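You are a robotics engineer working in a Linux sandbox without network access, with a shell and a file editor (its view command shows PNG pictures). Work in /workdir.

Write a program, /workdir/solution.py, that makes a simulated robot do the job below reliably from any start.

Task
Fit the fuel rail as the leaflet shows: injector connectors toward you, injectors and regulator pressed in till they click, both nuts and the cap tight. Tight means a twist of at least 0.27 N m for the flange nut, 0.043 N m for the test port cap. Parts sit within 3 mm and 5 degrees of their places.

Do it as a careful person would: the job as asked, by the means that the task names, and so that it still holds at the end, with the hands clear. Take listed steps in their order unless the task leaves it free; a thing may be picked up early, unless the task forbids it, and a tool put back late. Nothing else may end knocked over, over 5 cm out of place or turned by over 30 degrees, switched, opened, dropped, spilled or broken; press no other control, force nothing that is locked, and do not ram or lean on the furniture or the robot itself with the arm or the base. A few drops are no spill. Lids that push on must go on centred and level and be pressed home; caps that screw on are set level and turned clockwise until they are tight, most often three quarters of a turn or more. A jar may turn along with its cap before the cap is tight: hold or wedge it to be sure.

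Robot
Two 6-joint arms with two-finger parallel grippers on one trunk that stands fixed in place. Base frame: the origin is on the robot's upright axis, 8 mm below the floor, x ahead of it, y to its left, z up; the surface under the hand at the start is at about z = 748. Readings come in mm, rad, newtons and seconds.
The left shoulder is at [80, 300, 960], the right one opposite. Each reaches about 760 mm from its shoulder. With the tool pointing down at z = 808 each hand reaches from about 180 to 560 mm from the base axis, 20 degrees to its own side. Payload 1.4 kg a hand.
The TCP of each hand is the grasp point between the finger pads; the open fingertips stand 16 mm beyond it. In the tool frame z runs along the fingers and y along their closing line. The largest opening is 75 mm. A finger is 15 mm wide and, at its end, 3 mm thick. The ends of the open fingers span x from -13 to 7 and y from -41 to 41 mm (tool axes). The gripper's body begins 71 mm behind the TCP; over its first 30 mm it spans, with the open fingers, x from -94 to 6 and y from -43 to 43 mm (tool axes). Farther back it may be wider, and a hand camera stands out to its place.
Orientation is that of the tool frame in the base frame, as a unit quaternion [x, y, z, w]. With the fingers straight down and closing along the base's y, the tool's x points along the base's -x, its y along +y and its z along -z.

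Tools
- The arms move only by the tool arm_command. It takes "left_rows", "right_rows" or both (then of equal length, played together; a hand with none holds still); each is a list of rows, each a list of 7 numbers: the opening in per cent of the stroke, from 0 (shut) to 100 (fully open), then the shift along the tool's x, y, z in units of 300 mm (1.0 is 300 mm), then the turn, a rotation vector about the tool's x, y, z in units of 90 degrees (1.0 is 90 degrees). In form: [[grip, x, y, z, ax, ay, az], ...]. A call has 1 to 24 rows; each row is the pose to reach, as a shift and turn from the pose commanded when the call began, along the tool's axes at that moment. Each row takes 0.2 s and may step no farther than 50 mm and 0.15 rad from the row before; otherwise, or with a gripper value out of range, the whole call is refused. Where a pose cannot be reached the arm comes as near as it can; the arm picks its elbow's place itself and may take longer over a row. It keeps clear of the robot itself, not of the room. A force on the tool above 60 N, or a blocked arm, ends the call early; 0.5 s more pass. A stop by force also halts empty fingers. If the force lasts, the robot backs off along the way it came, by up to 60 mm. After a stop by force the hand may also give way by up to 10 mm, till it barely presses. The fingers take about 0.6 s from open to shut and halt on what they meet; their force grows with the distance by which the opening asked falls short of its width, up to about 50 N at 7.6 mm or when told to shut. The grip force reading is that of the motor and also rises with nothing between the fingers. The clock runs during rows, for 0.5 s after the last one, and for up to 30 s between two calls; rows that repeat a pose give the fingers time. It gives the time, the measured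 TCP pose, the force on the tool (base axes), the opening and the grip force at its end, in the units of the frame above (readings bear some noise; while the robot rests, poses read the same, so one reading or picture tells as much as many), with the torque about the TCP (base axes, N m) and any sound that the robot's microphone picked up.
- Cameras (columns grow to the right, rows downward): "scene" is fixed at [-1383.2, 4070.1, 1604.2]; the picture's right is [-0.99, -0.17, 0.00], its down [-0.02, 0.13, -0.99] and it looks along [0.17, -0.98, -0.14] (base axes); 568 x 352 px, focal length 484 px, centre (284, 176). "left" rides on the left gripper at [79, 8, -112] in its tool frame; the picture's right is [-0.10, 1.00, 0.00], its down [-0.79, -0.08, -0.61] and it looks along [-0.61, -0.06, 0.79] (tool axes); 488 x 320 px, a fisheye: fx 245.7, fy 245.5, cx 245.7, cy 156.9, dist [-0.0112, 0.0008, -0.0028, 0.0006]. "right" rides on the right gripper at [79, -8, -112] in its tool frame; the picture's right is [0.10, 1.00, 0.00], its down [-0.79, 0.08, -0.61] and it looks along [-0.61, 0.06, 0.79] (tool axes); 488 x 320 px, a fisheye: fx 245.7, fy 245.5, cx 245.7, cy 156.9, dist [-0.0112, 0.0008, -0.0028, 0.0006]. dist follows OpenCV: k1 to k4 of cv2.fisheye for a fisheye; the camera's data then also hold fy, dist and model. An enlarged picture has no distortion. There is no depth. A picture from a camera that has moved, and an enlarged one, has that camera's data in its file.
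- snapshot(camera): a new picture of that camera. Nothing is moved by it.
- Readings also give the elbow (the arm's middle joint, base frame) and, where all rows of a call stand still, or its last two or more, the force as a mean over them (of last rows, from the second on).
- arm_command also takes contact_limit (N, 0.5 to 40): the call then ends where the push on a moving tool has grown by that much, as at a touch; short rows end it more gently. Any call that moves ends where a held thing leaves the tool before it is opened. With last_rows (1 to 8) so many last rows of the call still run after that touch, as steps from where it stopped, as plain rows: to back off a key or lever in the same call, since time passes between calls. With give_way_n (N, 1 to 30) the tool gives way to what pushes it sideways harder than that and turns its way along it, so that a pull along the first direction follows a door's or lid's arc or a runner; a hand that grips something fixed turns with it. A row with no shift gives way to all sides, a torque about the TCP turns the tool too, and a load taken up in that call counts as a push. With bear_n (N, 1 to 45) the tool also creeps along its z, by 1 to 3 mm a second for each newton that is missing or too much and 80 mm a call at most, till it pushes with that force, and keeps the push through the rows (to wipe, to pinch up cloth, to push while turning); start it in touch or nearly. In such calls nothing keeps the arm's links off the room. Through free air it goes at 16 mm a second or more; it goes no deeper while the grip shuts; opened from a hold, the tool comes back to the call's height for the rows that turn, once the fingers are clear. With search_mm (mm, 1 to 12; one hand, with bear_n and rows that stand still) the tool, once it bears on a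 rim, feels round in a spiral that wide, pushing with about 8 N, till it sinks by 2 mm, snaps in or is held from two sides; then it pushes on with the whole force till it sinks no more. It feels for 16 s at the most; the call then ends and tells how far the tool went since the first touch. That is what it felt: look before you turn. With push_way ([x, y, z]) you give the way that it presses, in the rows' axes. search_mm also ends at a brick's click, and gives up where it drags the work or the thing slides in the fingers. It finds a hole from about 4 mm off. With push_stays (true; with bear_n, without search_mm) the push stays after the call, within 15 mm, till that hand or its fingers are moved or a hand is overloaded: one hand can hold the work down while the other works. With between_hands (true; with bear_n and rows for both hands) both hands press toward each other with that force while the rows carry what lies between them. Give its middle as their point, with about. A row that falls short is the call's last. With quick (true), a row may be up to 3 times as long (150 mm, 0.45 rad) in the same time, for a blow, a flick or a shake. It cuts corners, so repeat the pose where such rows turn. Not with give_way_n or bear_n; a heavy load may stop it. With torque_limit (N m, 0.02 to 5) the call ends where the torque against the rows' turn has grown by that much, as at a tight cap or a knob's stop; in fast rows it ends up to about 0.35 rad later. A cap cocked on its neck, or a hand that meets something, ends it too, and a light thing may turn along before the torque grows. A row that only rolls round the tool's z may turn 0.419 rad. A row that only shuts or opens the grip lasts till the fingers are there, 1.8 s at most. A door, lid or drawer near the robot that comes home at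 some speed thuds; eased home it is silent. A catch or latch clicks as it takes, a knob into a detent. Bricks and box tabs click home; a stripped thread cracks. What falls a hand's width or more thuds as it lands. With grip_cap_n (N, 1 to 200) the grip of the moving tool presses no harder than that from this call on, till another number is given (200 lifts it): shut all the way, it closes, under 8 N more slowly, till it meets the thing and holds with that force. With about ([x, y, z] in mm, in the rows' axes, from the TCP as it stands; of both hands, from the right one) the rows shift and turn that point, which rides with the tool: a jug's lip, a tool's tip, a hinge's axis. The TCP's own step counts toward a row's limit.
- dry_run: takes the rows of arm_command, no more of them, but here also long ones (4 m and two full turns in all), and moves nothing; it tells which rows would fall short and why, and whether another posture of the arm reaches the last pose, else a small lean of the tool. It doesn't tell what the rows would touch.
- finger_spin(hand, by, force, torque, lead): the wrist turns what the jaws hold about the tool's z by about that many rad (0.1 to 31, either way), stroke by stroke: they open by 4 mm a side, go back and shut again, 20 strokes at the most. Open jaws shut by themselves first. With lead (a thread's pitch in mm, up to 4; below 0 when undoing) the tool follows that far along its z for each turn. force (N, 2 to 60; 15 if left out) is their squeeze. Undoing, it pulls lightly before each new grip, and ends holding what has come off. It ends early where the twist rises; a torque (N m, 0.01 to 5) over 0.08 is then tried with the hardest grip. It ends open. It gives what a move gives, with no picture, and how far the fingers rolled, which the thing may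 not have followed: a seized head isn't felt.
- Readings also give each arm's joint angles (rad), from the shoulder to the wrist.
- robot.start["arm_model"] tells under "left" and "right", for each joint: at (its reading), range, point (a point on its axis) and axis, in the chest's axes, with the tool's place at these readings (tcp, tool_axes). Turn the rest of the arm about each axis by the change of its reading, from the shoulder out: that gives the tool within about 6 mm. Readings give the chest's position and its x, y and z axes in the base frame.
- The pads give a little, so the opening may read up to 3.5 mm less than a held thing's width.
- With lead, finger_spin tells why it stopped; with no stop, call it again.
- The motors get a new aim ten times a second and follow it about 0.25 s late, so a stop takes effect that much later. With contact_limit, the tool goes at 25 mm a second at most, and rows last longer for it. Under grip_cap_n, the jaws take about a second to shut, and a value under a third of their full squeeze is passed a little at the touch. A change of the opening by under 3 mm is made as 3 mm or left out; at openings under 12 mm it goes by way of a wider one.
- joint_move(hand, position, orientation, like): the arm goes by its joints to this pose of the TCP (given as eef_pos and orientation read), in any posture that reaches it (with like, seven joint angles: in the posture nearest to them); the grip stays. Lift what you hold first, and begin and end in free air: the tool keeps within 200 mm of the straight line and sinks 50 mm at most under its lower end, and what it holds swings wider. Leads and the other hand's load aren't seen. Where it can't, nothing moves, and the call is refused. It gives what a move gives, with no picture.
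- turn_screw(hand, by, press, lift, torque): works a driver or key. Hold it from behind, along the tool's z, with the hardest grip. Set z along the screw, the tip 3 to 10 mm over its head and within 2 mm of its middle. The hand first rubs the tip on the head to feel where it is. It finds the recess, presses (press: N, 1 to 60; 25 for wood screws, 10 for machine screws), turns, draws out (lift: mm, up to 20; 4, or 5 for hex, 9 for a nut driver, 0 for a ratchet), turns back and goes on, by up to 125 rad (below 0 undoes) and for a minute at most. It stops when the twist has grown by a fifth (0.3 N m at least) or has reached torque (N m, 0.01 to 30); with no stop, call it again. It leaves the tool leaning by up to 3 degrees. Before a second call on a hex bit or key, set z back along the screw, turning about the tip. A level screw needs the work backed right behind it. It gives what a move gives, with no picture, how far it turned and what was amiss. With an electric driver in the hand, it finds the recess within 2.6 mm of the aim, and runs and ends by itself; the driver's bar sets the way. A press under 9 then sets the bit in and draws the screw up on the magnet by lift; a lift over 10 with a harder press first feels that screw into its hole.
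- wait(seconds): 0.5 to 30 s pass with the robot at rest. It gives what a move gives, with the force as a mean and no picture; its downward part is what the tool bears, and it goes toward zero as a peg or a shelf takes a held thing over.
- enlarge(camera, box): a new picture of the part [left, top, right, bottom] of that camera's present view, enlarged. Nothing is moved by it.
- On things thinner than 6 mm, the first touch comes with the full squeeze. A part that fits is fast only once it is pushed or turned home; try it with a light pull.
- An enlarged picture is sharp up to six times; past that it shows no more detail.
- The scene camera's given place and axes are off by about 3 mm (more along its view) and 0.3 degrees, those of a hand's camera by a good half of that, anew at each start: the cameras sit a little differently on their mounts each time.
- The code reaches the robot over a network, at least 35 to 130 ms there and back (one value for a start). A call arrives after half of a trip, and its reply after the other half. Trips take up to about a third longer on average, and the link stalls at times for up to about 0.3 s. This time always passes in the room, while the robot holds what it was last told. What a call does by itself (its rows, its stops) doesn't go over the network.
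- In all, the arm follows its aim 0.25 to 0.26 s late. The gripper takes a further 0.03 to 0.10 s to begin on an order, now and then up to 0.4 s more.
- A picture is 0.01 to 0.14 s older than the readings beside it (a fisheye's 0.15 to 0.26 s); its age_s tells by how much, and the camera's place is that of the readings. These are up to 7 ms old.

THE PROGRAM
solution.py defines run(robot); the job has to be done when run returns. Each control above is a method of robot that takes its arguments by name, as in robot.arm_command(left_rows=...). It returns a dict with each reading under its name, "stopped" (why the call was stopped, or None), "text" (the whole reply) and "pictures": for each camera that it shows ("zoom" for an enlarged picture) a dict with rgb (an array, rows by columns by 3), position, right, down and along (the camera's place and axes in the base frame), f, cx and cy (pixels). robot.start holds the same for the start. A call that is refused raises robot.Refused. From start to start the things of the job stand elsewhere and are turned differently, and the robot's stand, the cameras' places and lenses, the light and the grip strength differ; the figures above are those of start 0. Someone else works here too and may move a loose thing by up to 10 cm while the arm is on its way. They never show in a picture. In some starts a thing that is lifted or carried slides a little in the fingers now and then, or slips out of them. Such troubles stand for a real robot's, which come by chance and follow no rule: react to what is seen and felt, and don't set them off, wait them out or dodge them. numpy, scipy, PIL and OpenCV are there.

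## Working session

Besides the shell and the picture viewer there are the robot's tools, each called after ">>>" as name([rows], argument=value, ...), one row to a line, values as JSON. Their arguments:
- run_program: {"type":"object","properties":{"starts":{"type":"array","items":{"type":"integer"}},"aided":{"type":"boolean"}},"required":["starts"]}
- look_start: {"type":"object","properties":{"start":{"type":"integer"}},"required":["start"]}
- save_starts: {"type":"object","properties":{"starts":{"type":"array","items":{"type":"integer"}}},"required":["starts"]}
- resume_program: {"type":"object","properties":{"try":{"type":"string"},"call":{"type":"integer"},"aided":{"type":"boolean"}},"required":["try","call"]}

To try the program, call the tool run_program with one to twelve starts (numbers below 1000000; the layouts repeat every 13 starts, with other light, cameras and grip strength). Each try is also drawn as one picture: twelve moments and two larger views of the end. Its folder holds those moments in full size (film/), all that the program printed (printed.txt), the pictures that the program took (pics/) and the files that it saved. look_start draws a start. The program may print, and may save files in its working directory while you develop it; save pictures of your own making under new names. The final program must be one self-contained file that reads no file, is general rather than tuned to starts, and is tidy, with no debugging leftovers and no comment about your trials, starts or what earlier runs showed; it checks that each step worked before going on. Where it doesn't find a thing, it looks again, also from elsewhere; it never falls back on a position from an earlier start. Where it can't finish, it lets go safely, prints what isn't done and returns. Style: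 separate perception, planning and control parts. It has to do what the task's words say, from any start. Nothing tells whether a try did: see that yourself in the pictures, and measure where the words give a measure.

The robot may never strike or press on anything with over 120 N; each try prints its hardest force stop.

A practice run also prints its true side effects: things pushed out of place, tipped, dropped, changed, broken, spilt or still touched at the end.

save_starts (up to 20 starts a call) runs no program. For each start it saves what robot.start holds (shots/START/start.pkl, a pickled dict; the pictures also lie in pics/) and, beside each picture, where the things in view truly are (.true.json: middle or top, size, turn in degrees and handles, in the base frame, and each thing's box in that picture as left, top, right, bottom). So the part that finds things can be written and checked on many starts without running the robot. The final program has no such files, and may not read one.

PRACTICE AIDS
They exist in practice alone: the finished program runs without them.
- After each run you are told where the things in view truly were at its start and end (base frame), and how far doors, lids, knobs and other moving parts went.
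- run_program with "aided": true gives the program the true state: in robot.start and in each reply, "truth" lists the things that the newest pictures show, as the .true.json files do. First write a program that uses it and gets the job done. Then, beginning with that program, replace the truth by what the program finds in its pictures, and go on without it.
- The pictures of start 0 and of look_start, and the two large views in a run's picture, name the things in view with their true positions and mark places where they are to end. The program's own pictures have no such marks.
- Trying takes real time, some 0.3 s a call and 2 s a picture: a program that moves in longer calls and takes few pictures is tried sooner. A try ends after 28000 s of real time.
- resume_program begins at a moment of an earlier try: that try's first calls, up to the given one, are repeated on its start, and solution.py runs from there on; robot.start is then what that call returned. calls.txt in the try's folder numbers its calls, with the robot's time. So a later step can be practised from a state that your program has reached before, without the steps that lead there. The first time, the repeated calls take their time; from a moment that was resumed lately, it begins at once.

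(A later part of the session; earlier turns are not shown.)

```bash
cd /workdir && wc -l src/*.py
```

```text
   232 src/a_geometry.py
   217 src/b_shape.py
   302 src/c_things.py
   287 src/d_vision.py
   129 src/e_calibration.py
   279 src/f_search.py
   227 src/g_planning.py
   397 src/h_grasping.py
   234 src/i_control.py
   248 src/j_survey.py
   473 src/k_handling.py
   183 src/l_job.py
  3208 total
```

```bash
cd /workdir && cat src/l_job.py
```

```text
DEPTHS = {'seal': BOSS_TOP - SEAL_FLOOR, 'injector': NOZZLE, 'spacer': STUD_TOP - POST_TOP,
          'rail': STUD_TOP - RAIL_SEAT - TAB_LOW, 'nut': STUD_TOP - RAIL_SEAT - TAB_TOP,
          'cap': PORT_TOP - PORT_FOOT, 'regulator': SPIGOT}
PUSHES = (14, 20, 27, 35, 44)
CLICKING = ('injector', 'regulator')
SHIFT_LIMIT, TURN_LIMIT = 3.0, 5 * DEG
MOST_ATTEMPTS = 8


class Job(Fastener):
    """The steps of the leaflet."""

    def __init__(self, robot):
        super().__init__(robot)
        self.fitted, self.clicked = [], set()

    def seats(self, kind):
        """The seats of that kind, the one farthest from the arms first."""
        manifold = self.world.manifold
        host = self.world.of_kind('rail')[0] if kind in ('cap', 'regulator') else manifold
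        seats = [Berth(pose(place, axes_of(manifold.frame)), 0.0, host, DEPTHS[kind] * manifold.scale)
                 for place in manifold.point(SEATS[kind])]
        return sorted(seats, key=lambda seat: -min(length(seat.mouth - arm.kinematics.base) for arm in self.arms.values()))

    def free_seats(self, kind):
        return [seat for seat in self.seats(kind) if not any(part.kind == kind and seat.holds(part) for part in self.fitted)]

    def fit_seal(self, part, seat):
        top, opening = part.at(seat.frame).point(SEAL_HEIGHT * Z), 15 * part.scale
        if seat.holds(part):
            return self.tamp(part, top, opening, PUSHES[1:4], np.clip(-25 * axis_of(part.frame) * [1, 1, 0], -3, 3))
        arm, hop = self.deliver(part, Berth(shifted(seat.frame, 2 * Z), 0.0, seat.host, seat.depth - 2))
        self.wiggle(arm)
        self.let_go(arm, hop.put_opening)
        return self.tamp(part, top, opening, [22])

    def fit_injector(self, part, seat):
        arm, hop = self.deliver(part, seat)
        if hop.firm and self.press(arm, seat, PUSHES[:3 if part in self.clicked else None]):
            self.clicked.add(part)
        if hop.firm and part not in self.clicked:
            raise Setback(f'the {part.kind} has not clicked')
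        self.let_go(arm, hop.put_opening)
        return arm

    def fit_spacer(self, part, seat):
        arm, hop = self.deliver(part, seat)
        self.lower(arm, seat, 2)
        self.let_go(arm, hop.put_opening)
        return arm

    def fit_rail(self, part, seat):
        if seat.holds(part):
            high_end = np.sign(axis_of(part.frame, 1)[2]) * PITCH
            return self.tamp(part, part.point((0, high_end, BAR_TOP)), 0, PUSHES[2:])
        arm, hop = self.deliver(part, seat)
        self.press(arm, seat, PUSHES[:4])
        self.let_go(arm, hop.put_opening)
        return arm

    def judge(self, arm, part, seat, strictness):
        """Counts a part as fitted if it is seen within that share of the limits."""
        part.frame, doubt = seat.frame, spread(1, {'rail': (0.4, 1, 0.2), 'nut': (1, 1, 30)}.get(part.kind, 4))
        try:
            self.review(arm, part, seat.host, doubt)
        except Setback:
            arm = self.view_part(part)
            self.register_host(arm, seat)
            self.review(arm, part, seat.host, doubt)
        miss = difference(part.frame, seat.frame)
        turn = angle_between(axis_of(part.frame), Z) if part.kind in ROUND else length(miss[3:])
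        shift = length(miss[:3]) + (part.kind == 'rail') * PITCH * abs(axis_of(part.frame, 1)[2])
        dbg('RESULT', '%.1f mm %.1f deg' % (shift, turn / DEG), truly(arm.robot, part.kind, part.at(seat.frame).middle, self.world))  #dev
        if max(shift / SHIFT_LIMIT, turn / TURN_LIMIT / strictness) < 1 and (part in self.clicked or part.kind not in CLICKING):
            part.frame = seat.frame
            self.fitted.append(part)

    def fit(self, part, seat, strictness):
        step = {'seal': self.fit_seal, 'injector': self.fit_injector, 'spacer': self.fit_spacer, 'rail': self.fit_rail,
                'nut': self.screw_on, 'cap': self.screw_on, 'regulator': self.fit_injector}[part.kind]
        self.judge(step(part, seat), part, seat, strictness)

    def recover(self, part):
        """After a setback: frees the hands, or lifts a part that is still held, and looks for the part anew."""
        for arm in self.arms.values():
            if arm.load and arm.width > arm.load.width - 6:
                arm.glide(shifted(arm.tool, 22 * Z))
                return
            if arm.load:
                fall = self.world.ground(arm.held.middle[None])[0] - arm.held.middle + part.size.min() / 2 * Z
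                part.frame, arm.load = shifted(arm.held.frame, fall * (fall[2] < -part.size.max() / 2)), None
            if self.router(arm, arm.width).gaps(arm.q) < 10:
                arm.relax()
                arm.play([arm.intended] * 3, min(arm.width + 12, FULL_OPENING), free=False)
                self.retreat(arm)
        self.relocate(part)

    def attempt(self, part, step, *arguments):
        try:
            step(part, *arguments)
        except Setback as setback:
            dbg('SETBACK', setback)  #dev
            with suppress(Setback):
                self.recover(part)

    def loose(self, *kinds):
        """The part that a hand still holds, or else those of these kinds that aren't fitted."""
        return ([arm.load.part for arm in self.arms.values() if arm.load]
                or [part for part in self.world.of_kind(*kinds) if part not in self.fitted])

    def fit_all(self, kind):
        """Fills the seats of one kind; False if several attempts in a row fail."""
        failures = Counter()
        while self.free_seats(kind) and sum(failures.values()) < MOST_ATTEMPTS:
            seats, parts = self.free_seats(kind), self.loose(kind) or self.seek(kind)
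            if not parts:
                return False
            part, seat = min(((part, seat) for part in parts for seat in seats), key=lambda pair: (
                not pair[1].holds(pair[0]), failures[pair[0]] // 2, seats.index(pair[1]), -pair[0].place[0]))
            self.attempt(part, self.fit, seat, 0.55 if failures[part] < 3 else 1.0)
            failures = Counter() if part in self.fitted else failures + Counter([part])
        return not self.free_seats(kind)

    def hemmed_in(self, part):
        """Whether a part will be hard to take by the time that its turn has come."""
        world = self.world.with_fitted(('injector',) if part.kind == 'injector' else ('injector', 'rail'))
        return Relay(world, self.calibration.models, part, []).taking_cost() > 2

    def fetch(self, part):
        """Brings a part out into the open."""
        seat = self.seats(part.kind)[0]
        self.leave(*self.deliver(part, *(berth for berth in stations(self.world, part, seat)
                                         if berth.host is not self.world.manifold)))

    def lay_out(self):
        """Fetches the parts that lie too close to the manifold while there is still room to do so."""
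        tries = Counter()
        for _ in range(12):
            parts = [part for part in self.loose(*CLICKING) if self.holder() or tries[part] < 4
                     and self.world.manifold.distance(part.middle[None], 90)[0] < 89 and self.hemmed_in(part)]
            if not parts:
                break
            part = min(parts, key=lambda part: (tries[part], -abs(self.world.manifold.local(part.middle)[1])))
            dbg('FETCH', part.kind, self.world.manifold.local(part.middle))  #dev
            self.attempt(part, self.fetch)
            tries[part] += 1

    def look_round(self):
        for arm in self.arms.values():
            arm.travel([self.parking(arm)])
        for arm in self.arms.values():
            self.calibrate(arm)
        self.survey()

    def wind_up(self):
        """Puts back what a hand still holds, and takes both hands clear."""
        for arm in self.arms.values():
            if arm.load:
                berth = Berth(arm.load.part.frame)
                with suppress(Setback):
                    self.set_down(arm, self.plan(arm.load.part, [berth], arm))
                with suppress(Setback):
                    self.lower(arm, berth, 0)
                    self.let_go(arm, arm.width + 12)
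        for arm in self.arms.values():
            with suppress(Setback):
                self.park(arm)

    def undone(self):
        counts = {kind: len(seats) - sum(part.kind == kind for part in self.fitted) for kind, seats in SEATS.items()}
        return [f'{count} {kind}' for kind, count in counts.items() if count]


def run(robot):
    job = Job(robot)
    try:
        job.look_round()
        job.lay_out()
        all(job.fit_all(kind) for kind in SEATS)
    except Setback as setback:
        print('Stopped:', setback)
    job.wind_up()
    print('Not fitted: ' + ', '.join(job.undone()) if job.undone() else 'The fuel rail is fitted.')
```

```bash
cd /workdir && cat src/k_handling.py
```

```text
SQUEEZE = {'seal': 200, 'injector': 200, 'spacer': 35, 'rail': 200, 'nut': 35, 'cap': 12, 'regulator': 200}
SEAL_PINCH, MOST_SAG = 1.5, 66.0
LEADS, THREAD_LENGTHS = {'nut': 1.25, 'cap': 0.8}, {'nut': 8.8, 'cap': 2.4}
TWISTS = {'nut': 1.5 * 0.27, 'cap': 2 * 0.043}
CRANK_SQUEEZES = {'nut': (8, 200), 'cap': (14, 20)}    # to run down and to tighten


class Load:
    """A part in a hand: its pose in the tool frame, its width there, and whether it cannot swivel."""

    def __init__(self, part, frame, width, firm):
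        self.part, self.frame, self.width, self.firm = part, frame, width, firm

    @property
    def middle(self):
        return self.part.at(self.frame).middle


class Observer(Station):
    """Measures things in close pictures."""

    @staticmethod
    def outline(thing):
        """Points that frame a thing for an enlarged picture."""
        balls = thing.balls()
        return (balls[:, None, :3] + balls[:, None, 3:] * np.vstack([np.eye(3), -np.eye(3)])).reshape(-1, 3)

    def see(self, thing, pictures, focus, doubt):
        """The pose of a thing, held or not, in close pictures; None if it doesn't show there."""
        guess, others = thing, self.world.solids(thing)
        for arm in self.arms.values():
            if arm.load and arm.load.part is thing:
                guess, others = arm.held, others + [arm.hand]
            elif arm.load:
                others = self.world.solids(thing, arm.load.part) + [arm.hand, arm.held]
        fit = measure(guess, pictures, focus, doubt, others)
        if fit.match < 0.66:
            wider = measure(guess, pictures, focus, 9 * doubt, others, restarts=20)
            dbg('   wider %.2f %.2f' % (fit.match, wider.match))  #dev
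            fit = wider if wider.match > fit.match + 0.1 else fit
        dbg('   see', 'held' if guess is not thing else '', thing.kind, 'm %.2f n %d' % (fit.match, fit.count), carry(fit.thing.frame @ inverse(guess.frame), focus) - focus, difference(fit.thing.frame, guess.frame)[3:] / DEG)  #dev
        for picture in pictures: note('measure', picture=picture, thing=guess, fit=fit.thing, others=others, focus=focus, doubt=doubt, match=fit.match, held=guess is not thing)  #dev
        least = 0.35 if thing.kind == 'seal' and guess is not thing else 0.52
        return fit.thing.frame if fit.match > least and fit.count > 20 else None

    def register(self, arm, thing, pictures, focus, doubt):
        """Corrects where the arm and its pictures are believed to be, from a known thing in them.

        Returns the pose of the thing as it is seen to be turned about the focus.
        """
        frame = self.see(thing, pictures, focus, doubt)
        if frame is None:
            raise Setback(f'the {thing.kind} is not where it was')
        shift = focus - carry(frame @ inverse(thing.frame), focus)
        arm.model.local = arm.model.local + shift
        for picture in pictures:
            picture.repose(thing.frame @ inverse(frame) @ picture.camera)
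        return shifted(frame, shift)

    def anchor(self, arm, part, spot):
        """With the arm registered to a loose part: corrects the places of both by the big things near a spot."""
        def shift_both(shift):
            part.frame, arm.model.local = shifted(part.frame, shift), arm.model.local + shift

        if length(arm.model.local) > 7:
            shift_both(-arm.model.local)
        near = [thing for thing in self.world.solids(part) if thing.size.max() > 200 and thing.distance(spot[None])[0] < 45
                and thing.place[2] + thing.size[2] > part.middle[2] - 1]
        for thing in near:
            frame = self.see(thing, [arm.look(spot[None], 100)], spot, spread(3, 0.3))
            shift = ORIGIN if frame is None else carry(frame @ inverse(thing.frame), spot) - spot
            if thing is near[0]:
                shift_both(-shift)
            else:
                thing.frame = shifted(thing.frame, shift * [1, 1, 0])
        shift_both(self.world.rested(part).place - part.place)

    def check_load(self, arm, pictures, shift, turn_deg, spin_deg):
        """Finds how the part sits in the hand."""
        part = arm.load.part
        doubt = spread((shift, 0.25, shift), (turn_deg / 3, turn_deg, turn_deg / 3), axes_of(arm.tool))
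        doubt += spread(0, (0, 0, spin_deg * (part.kind in ('injector', 'nut'))), axes_of(arm.held.frame))
        if part.kind == 'seal' and len(pictures) == 1:
            doubt = spread((shift, shift, 0.1), 0.5, axes_of(pictures[0].camera))
        frame = self.see(part, pictures, carry(arm.tool, PAD_MIDDLE), doubt)
        if frame is None and arm.width > 5 and part.kind != 'rail':
            fit, merit = pose_part(part.kind, arm.held.middle, pictures, part.scale, self.world.solids(part))
            dbg('   in hand anew %.2f' % merit)  #dev
            frame = fit.thing.frame if merit > 0.6 else None
        if frame is None:
            raise Setback(f'the {part.kind} is not in the hand as it was taken')
        arm.load.frame = inverse(arm.tool) @ frame

    def review(self, arm, part, host, doubt):
        """Measures, against its host, how a part sits that the arm has just let go of."""
        pictures = [arm.look(np.vstack([self.outline(part), part.place + ring_points(18, [-18, 0], 6)]), 5)]
        wide = [arm.look(part.place[None], 85)] if part.kind == 'nut' else []
        self.register(arm, host, pictures + wide, part.place, spread(0.8, 0.25))
        frame = self.see(part, pictures, part.place, doubt)
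        if frame is None:
            raise Setback(f'the {part.kind} is not where it was put')
        part.frame = frame

    def view_part(self, part):
        top = self.outline(part)[:, 2].max() + 2
        return self.view(part.middle * [1, 1, 0] + ring_points(0.2 * part.size.max(), [top], 6), (220, 280, 340))

    def register_host(self, arm, berth):
        self.register(arm, berth.host, [arm.look(berth.mouth[None], 85)], berth.mouth, spread(2.5, 0.3))

    def relocate(self, part):
        """Makes sure that a part is where it is believed to be, or else finds out where it has got to."""
        with suppress(Setback):
            arm = self.view_part(part)
            part.frame = self.register(arm, part, [arm.look(self.outline(part), 20)], part.middle, spread(4, 4))
            return self.anchor(arm, part, part.middle)
        self.world.things.remove(part)
        found = part.kind != 'rail' and self.inspect(part.kind, part.middle)
        if found:
            self.world.things.append(found)
        else:
            self.seek(part.kind, part.middle)

    def mouths(self, arm, berth):
        """The points at which the load will meet its host."""
        if arm.load.part.kind == 'rail':
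            return self.world.manifold.point([(STUD_X, y, STUD_TOP) for y in STUD_Y])
        return berth.mouth[None]

    def post_viewers(self, arm, berth):
        """The arms whose cameras see the load over its berth; the free one is brought to look from aside."""
        mouths, viewers = self.mouths(arm, berth), []
        for viewer in (arm, self.other(arm)):
            try:
                if viewer is not arm:
                    points = np.vstack([mouth + ring_points(15, (1, 9), 5) for mouth in mouths])
                    self.view(points, (230, 300, 380, 470), [arm.camera], 0.4 * len(mouths), [viewer])
                self.register(viewer, berth.host, [viewer.look(mouths, 85)], berth.mouth, spread(2.5, 0.3))
                viewers.append(viewer)
            except Setback as setback:
                dbg('  no view', viewer.side, setback)  #dev
                continue
        return viewers

    def sight(self, arm, berth, viewers):
        """Finds where the load is against the mouth of its berth."""
        mouths, seen = self.mouths(arm, berth), []
        scenes = [np.vstack([self.outline(arm.held), berth.mouth + ring_points(20, [-20, 0], 6)])]
        scenes += [mouth + ring_points(30, [-45, 5], 6) for mouth in mouths if len(mouths) > 1]
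        for viewer in viewers:
            pictures = [viewer.look(scene, 4) for scene in scenes[:1 if viewer is arm else None]]
            try:
                self.register(viewer, berth.host, pictures, berth.mouth, spread(0.6, 0.2))
            except Setback:
                continue
            seen += pictures
        if not seen:
            raise Setback(f'the place of the {arm.load.part.kind} is not to be seen')
        self.check_load(arm, seen, 1.5, 3, 2)
        dbg('  sight', arm.held.place - berth.mouth, truly(arm.robot, arm.load.part.kind, arm.held.middle))  #dev


class Handler(Observer):
    """Takes parts up and sets them down, guided by the hands' cameras."""

    def go_to(self, arm, tool, opening=FULL_OPENING):
        q, margin = arm.model.solve(shifted(tool, arm.model.local))
        if margin < 0.02:
            raise Setback(f'the {arm.side} arm cannot reach there')
        self.go(arm, q, opening)

    @staticmethod
    def home_in(arm, goal, point=ORIGIN, tolerance=1.2):
        for _ in range(3):
            arm.glide(goal, point=point)
            if length(arm.shortfall(point)) < tolerance:
                break

    def plan(self, part, goals, arm=None):
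        """The first hop of the best way for a part, which the arm may be holding, to one of the berths."""
        held = arm and (arm.side, inverse(arm.load.frame), arm.load.width, arm.load.firm)
        cost, hops = plan_hops(self.world, self.calibration.models, part, goals, held)
        dbg(' plan', part.kind, '%.2f' % cost, desc(part, hops))  #dev
        if not hops:
            raise NoGrip(f'there is no way to bring the {part.kind} to its place')
        return hops[0]

    def has_room(self, arm, part, hop):
        tool = part.frame @ hop.take_grip
        q, margins = arm.model.solve(np.stack([tool, opened(tool, (hop.take_opening - hop.width) / 2)]))
        balls = arm_balls(arm.model, q, hand_balls([hop.width, hop.take_opening]))
        dbg('  room %.1f' % self.world.clearance(balls, self.world.without(part), 9).min(), margins.min(), arm.model.local)  #dev
        return margins.min() > 0.02 and self.world.clearance(balls, self.world.without(part), 3).min() > -0.8

    def grasp(self, part, hop):
        """Shuts a hand on the part and returns its arm; None if the part turns out to lie so that there's no room."""
        arm, grip, width, opening = self.arms[hop.side], hop.take_grip, hop.width, hop.take_opening

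        def goal(back):
            return opened(part.frame @ grip, (opening - width) / 2) @ pose(-back * Z)

        upright = axis_of(part.frame)[2] > 0.99 and part.kind != 'injector'
        turn = (0.3, 0.3, 6 if part.kind == 'nut' else 1) if upright else (2, 2, 3)
        self.go_to(arm, part.frame @ grip @ pose(-BACK_OFF * Z), opening)
        for back, slack in ((16, 4), (0, 1)):
            pinch = carry(part.frame @ grip, PAD_MIDDLE)
            part.frame = self.register(arm, part, [arm.look(self.outline(part), 2 + 2 * slack)], pinch, spread(slack, turn))
            if back:
                self.anchor(arm, part, pinch)
                if not self.has_room(arm, part, hop):
                    return None
            self.home_in(arm, goal(back), tolerance=1.3 + back)
        if length(arm.shortfall()) > 4.5:
            raise Setback(f'the fingers meet something beside the {part.kind}')
        dbg('  at grip', arm.shortfall(), arm.force)  #dev
        arm.relax()
        rows = arm.line(arm.tool @ inverse(goal(0)) @ part.frame @ grip, 3)
        shut = width - SEAL_PINCH if part.kind == 'seal' else 0
        arm.play(np.vstack([rows, rows[-1], rows[-1]]), np.r_[np.linspace(opening, width + 2, len(rows) + 1)[1:-1], [shut] * 3],
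                 free=False, grip_cap_n=SQUEEZE[part.kind])
        if arm.width > width:
            arm.grip(shut)
        dbg('  gripped', arm.width, round(width, 1), arm.shortfall(), arm.force)  #dev
        askew = length(difference(grip, hop.held_grip)[3:])
        if not -5 < arm.width - width < 3 + 2 * (part.kind == 'nut') + 20 * askew:
            raise Setback(f'the {part.kind} is not between the fingers')
        miss = inverse(arm.tool) @ part.frame @ grip
        arm.load = Load(part, pose(-miss[1, 3] * Y) @ miss @ inverse(hop.held_grip), width, hop.firm)
        return arm

    def twist(self, arm, berth):
        """Turns the load where it stands to its pose in the berth; False if the hand has no room for that."""
        for _ in range(3):
            self.check_load(arm, [arm.look(self.outline(arm.held))], 1.5, 3, 6)
            goal = self.aim(arm, pose(arm.held.place, axes_of(berth.frame)))
            if length(difference(goal, arm.tool)[3:]) < 1.2 * DEG:
                break
            arm.relax()
            try:
                rows = arm.line(goal, 25, place_of(arm.load.frame))
            except Setback:
                return False
            if Router(self.world, arm.model, self.bystanders(arm), hand_balls(arm.width)).gaps(rows).min() < 1:
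                return False
            arm.play(np.vstack([rows, rows[-1]]), free=False)
            dbg('  twisted', len(rows), difference(arm.held.frame, berth.frame) * U6)  #dev
        return True

    def lift(self, arm, hop, goals):
        """Lifts the load; returns the hop, or another one if the part has shifted in the fingers."""
        arm.glide(shifted(arm.tool, 24 * Z), pace=5)
        self.check_load(arm, [arm.look(self.outline(arm.held))], 1.5, 3, 5)
        strayed = difference(inverse(arm.load.frame), hop.held_grip)
        if length(strayed[:3]) > 4 or length(strayed[3:]) > 8 * DEG:
            return self.plan(arm.load.part, goals, arm)
        return hop

    def deliver(self, part, *goals):
        """Moves a part, by as many hops as it takes, until it is held in the mouth of one of the berths."""
        for _ in range(10):
            arm = self.holder()
            hop = self.plan(part, goals, arm)
            if arm:
                self.set_down(arm, hop)
            elif not (arm := self.grasp(part, hop)):
                continue
            elif not (hop.berth.holds(part) and self.twist(arm, hop.berth)):
                hop = self.lift(arm, hop, goals)
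                self.set_down(arm, hop)
            if hop.berth in goals:
                return arm, hop
            self.leave(arm, hop)
        raise Setback(f'the {part.kind} cannot be taken as its place needs it')

    def leave(self, arm, hop):
        """Lowers the load into the hop's berth and lets go of it."""
        part, berth = arm.load.part, hop.berth
        self.lower(arm, berth, -1.5)
        if berth.host and arm.shortfall()[2] < -6:
            self.wiggle(arm)
        self.let_go(arm, hop.put_opening)
        if berth.host:
            part.frame = pose(place_of(berth.frame), axes_of(part.frame))
            self.review(arm, part, berth.host, spread((0.5, 0.5, 3), (2, 2, 8)))
        else:
            part.frame = self.world.rested(part).frame

    @staticmethod
    def aim(arm, goal, like=None):
        """The tool pose that has the load at the goal; a round part is turned about as in the like pose."""
        if arm.load.part.kind in ROUND:
            held = axes_of((arm.intended_tool if like is None else like) @ arm.load.frame)
            goal = pose(place_of(goal), swing(held[:, 2], axis_of(goal)) @ held)
        return goal @ inverse(arm.load.frame)

    def set_down(self, arm, hop):
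        berth = hop.berth
        self.go_to(arm, shifted(self.aim(arm, berth.frame, berth.frame @ hop.put_grip), (berth.depth + HOVER) * Z))
        if berth.host:
            self.enter(arm, berth)
        else:
            arm.glide(self.aim(arm, shifted(berth.frame, 5 * Z)))

    def enter(self, arm, berth):
        """Brings the load, from above, some way into the mouth of a berth."""
        def move(height, pace):
            arm.glide(self.aim(arm, shifted(berth.frame, (berth.depth + height) * Z + aside)), None, pace,
                      place_of(arm.load.frame), height > 0)
            dbg('  at', height, arm.held.place - berth.mouth, difference(arm.tool, self.aim(arm, berth.frame))[3:] / DEG, arm.force)  #dev
            return (berth.mouth - arm.held.place)[2]

        def astray():
            tips = carry(inverse(arm.tool), self.mouths(arm, berth))
            miss = carry(arm.tool, tips) - carry(self.aim(arm, berth.frame), tips)
            return length(miss[:, :2]).max() > 1.5 or axis_of(arm.held.frame)[2] < np.cos(1.5 * DEG)

        inside, aside = 0 if arm.load.part.kind in THREADED else min(7.0, berth.depth + 1), ORIGIN
        viewers = self.post_viewers(arm, berth)
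        move(6, 8)
        for aside in np.vstack([ORIGIN, ORIGIN, ORIGIN, ring_points(1.3, [0], 4)]):
            self.sight(arm, berth, viewers)
            if astray():
                move(4, 5)
            if move(-3.5, 3) > min(1.5, inside - 3) and (inside < 5 or move(-inside, 3) > inside - 3.5):
                return
            arm.glide(shifted(arm.tool, 5 * Z), pace=4)
        raise Setback(f'the {arm.load.part.kind} does not go in')

    @staticmethod
    def lower(arm, berth, height):
        """Goes straight down until the load is at that height over its pose in the berth, or rests."""
        arm.glide(shifted(arm.tool, (place_of(berth.frame) - arm.held.place + height)[2] * Z), pace=4, free=False)
        dbg('  lowered', arm.held.place - place_of(berth.frame), arm.force)  #dev

    @staticmethod
    def bear_down(arm, point, forces):
        """Pushes down by a point of the tool, harder and harder, until a snap is heard; tells whether it was."""
        heard = 'snap' in arm.text
        for force in np.unique(np.minimum(forces, MOST_SAG / arm.kinematics.sag(arm.q))):
            if not heard:
                arm.push([-force * Z], point)
                heard = 'snap' in arm.text
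                dbg('  press %.0f' % force, difference(arm.tool @ pose(point), arm.intended_tool @ pose(point)) * U6, arm.force, arm.width)  #dev
        arm.push([ORIGIN], point)
        return heard or 'snap' in arm.text

    def press(self, arm, seat, forces):
        """Pushes the load down to its seat; tells whether it snapped."""
        self.lower(arm, seat, 0)
        return self.bear_down(arm, np.array(PAD_MIDDLE), forces)

    @staticmethod
    def wiggle(arm):
        """Pushes the load lightly down and toward all sides, so that it finds the middle of its hole."""
        arm.push([*ring_points(2.5, [-1.5, -3], 8), -6 * Z, -6 * Z, ORIGIN], place_of(arm.load.frame))

    def tamp(self, part, spot, opening, forces, bias=ORIGIN):
        """Presses on a spot of a part with the fingertips, biased square to their closing line; returns the arm."""
        options = [(*press_stance(self.world, arm.model, arm.q, spot, opening, self.world.without(part)), arm)
                   for arm in self.arms.values()]
        cost, tool, tip, arm = min(options, key=lambda option: option[0])
        if not np.isfinite(cost):
            raise Setback(f'no hand can press on the {part.kind}')
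        dbg(' tamp', arm.side, cost, tip, arm.kinematics.sag(arm.model.solve(tool)[0]))  #dev
        tool = shifted(tool, bias - dot(bias, axis_of(tool, 1)) * axis_of(tool, 1))
        self.go_to(arm, shifted(tool, 8 * Z) @ pose(-18 * Z), opening)
        self.register(arm, self.world.manifold, [arm.look(spot[None], 85)], spot, spread(2.5, 0.3))
        self.home_in(arm, shifted(tool, 7 * Z), tip, 2)
        arm.glide(tool, pace=3, free=False)
        self.bear_down(arm, tip, forces)
        arm.glide(shifted(tool, 6 * Z) @ pose(-25 * Z))
        return arm

    def let_go(self, arm, opening):
        self.park(self.other(arm))
        arm.load.part.frame = arm.held.frame
        gap, arm.load = (opening - arm.load.width) / 2, None
        arm.relax()
        rows = np.vstack([arm.intended, arm.line(opened(arm.tool, gap), 2)])
        arm.play(np.vstack([rows, rows[-1]]), np.r_[np.linspace(arm.width + 4, opening, len(rows)), opening], free=False)
        self.retreat(arm)

    @staticmethod
    def retreat(arm):
        """Draws an open hand back along its fingers, as far as the arm can."""
        for back in (BACK_OFF, 25, 12):
            with suppress(Setback):
                return arm.glide(arm.tool @ pose(-back * Z))


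class Fastener(Handler):
    """Screws parts on with the fingers, stroke by stroke, with the hand swinging round the thread."""

    def swing(self, arm, crank, part, start, end, pace=45.0):
        """Turns the part clockwise; returns the twist (N m) that the arm feels about the thread at the end."""
        rows = arm.rows(crank.tools(part.place, np.linspace(start, end, 17), LEADS[part.kind] * part.scale), pace)
        with suppress(LostGrip):
            arm.play(np.vstack([rows, rows[-1]]), free=False)
        return arm.torque[2] + np.cross(place_of(arm.tool) - part.place, arm.force)[2] / 1000

    def start_thread(self, part, seat):
        """Sets a part level on its thread and gives it a first turn."""
        arm, hop = self.deliver(part, seat)
        self.park(self.other(arm))
        part.frame = frame = shifted(seat.frame, THREAD_LENGTHS[part.kind] * part.scale * Z)
        crank = Crank(self.world, arm.model, part, seat, shifted(self.aim(arm, frame), -part.place))
        arm.glide(crank.tools(part.place), pace=3, free=False)
        self.swing(arm, crank, part, 0, crank.span, 30)
        self.let_go(arm, hop.put_opening)
        part.frame = frame

    def tighten(self, arm, crank, part, idle):
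        """One stroke in short steps; True once the twist is well over what is asked for."""
        angle, twists, enough = 0.0, [0.0, 0.0], TWISTS[part.kind]
        while angle < crank.span and min(twists[-2:]) < enough and arm.width > 5:
            step = min(np.interp(twists[-1], (0.1, 0.4), (20, 4)) * DEG, crank.span - angle)
            twists.append(self.swing(arm, crank, part, angle, angle + step, 25) - idle)
            angle += step
        dbg('  twists', np.array(twists[2:]), 'idle %.2f' % idle, arm.width)  #dev
        return min(twists[-2:]) >= enough

    def swing_back(self, arm, crank, part, seat):
        """Opens and returns for the next stroke; the part's height is measured or, where it is hidden, reckoned."""
        arm.relax()
        turned = -difference(arm.tool, crank.tools(part.place))[5]
        rows = arm.rows(crank.tools(part.place, np.linspace(turned, 0, 17)), 48)
        arm.play(np.vstack([arm.intended, arm.intended, rows, rows[-1]]), crank.opening)
        sunk = min(turned / (2 * np.pi) * LEADS[part.kind] * part.scale, (part.place - place_of(seat.frame))[2])
        part.frame = shifted(part.frame, -sunk * Z)
        with suppress(Setback):
            self.review(arm, part, seat.host, spread((0.05, 0.05, 0.8), (0.1, 0.1, 30)))

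    def run_down(self, arm, crank, part, seat):
        """Makes strokes until the part is felt to be tight, or the pads have long slipped on a cap that is down."""
        lead = LEADS[part.kind] * part.scale
        per_turn = int(np.ceil(2 * np.pi / crank.span - 0.01))
        heights, idles, stalls = [], [0.1], 0
        for _ in range(12 * per_turn):
            heights.append((part.place - place_of(seat.frame))[2])
            stalls = (stalls + 1) * (len(heights) > per_turn and heights[-1 - per_turn] - heights[-1] < 0.3 * lead)
            if stalls > per_turn and part.kind == 'cap' and heights[-1] < 1.5:
                return
            if stalls > per_turn and heights[-1] > 1.5:
                break
            firm = stalls > 0 or part.kind == 'nut' and heights[-1] < 1.3
            self.home_in(arm, crank.tools(part.place), np.array(PAD_TIP))
            arm.shut(CRANK_SQUEEZES[part.kind][int(firm)], crank.opening - 10)
            if not firm:
                idles.append(self.swing(arm, crank, part, 0, crank.span))
            elif self.tighten(arm, crank, part, np.percentile(idles, 40)):
                return
            dbg('  stroke h %.2f T %.2f' % (heights[-1], idles[-1]), arm.width, arm.shortfall(), truly(arm.robot, part.kind, part.at(seat.frame).middle))  #dev
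            self.swing_back(arm, crank, part, seat)
        raise Setback(f'the {part.kind} does not run down its thread')

    def screw_on(self, part, seat):
        if not seat.holds(part):
            self.start_thread(part, seat)
        crank, arm = max(((Crank(self.world, arm.model, part, seat), arm) for arm in self.arms.values()),
                         key=lambda option: option[0].merit)
        dbg(' crank', arm.side, crank.span / DEG, angle_between(axis_of(crank.grip), -Z) / DEG)  #dev
        if not crank.span:
            raise Setback(f'no hand can turn the {part.kind}')
        self.go_to(arm, crank.tools(part.place) @ pose(-BACK_OFF / 2 * Z), crank.opening)
        self.register_host(arm, seat)
        part.frame = pose(np.r_[seat.mouth[:2], part.place[2]])
        with suppress(Setback):
            self.review(arm, part, seat.host, spread((0.3, 0.3, 1.5), (0.1, 0.1, 30)))
        self.run_down(arm, crank, part, seat)
        arm.relax()
        arm.play([arm.intended] * 3, crank.opening)
        self.retreat(arm)
        return arm
```

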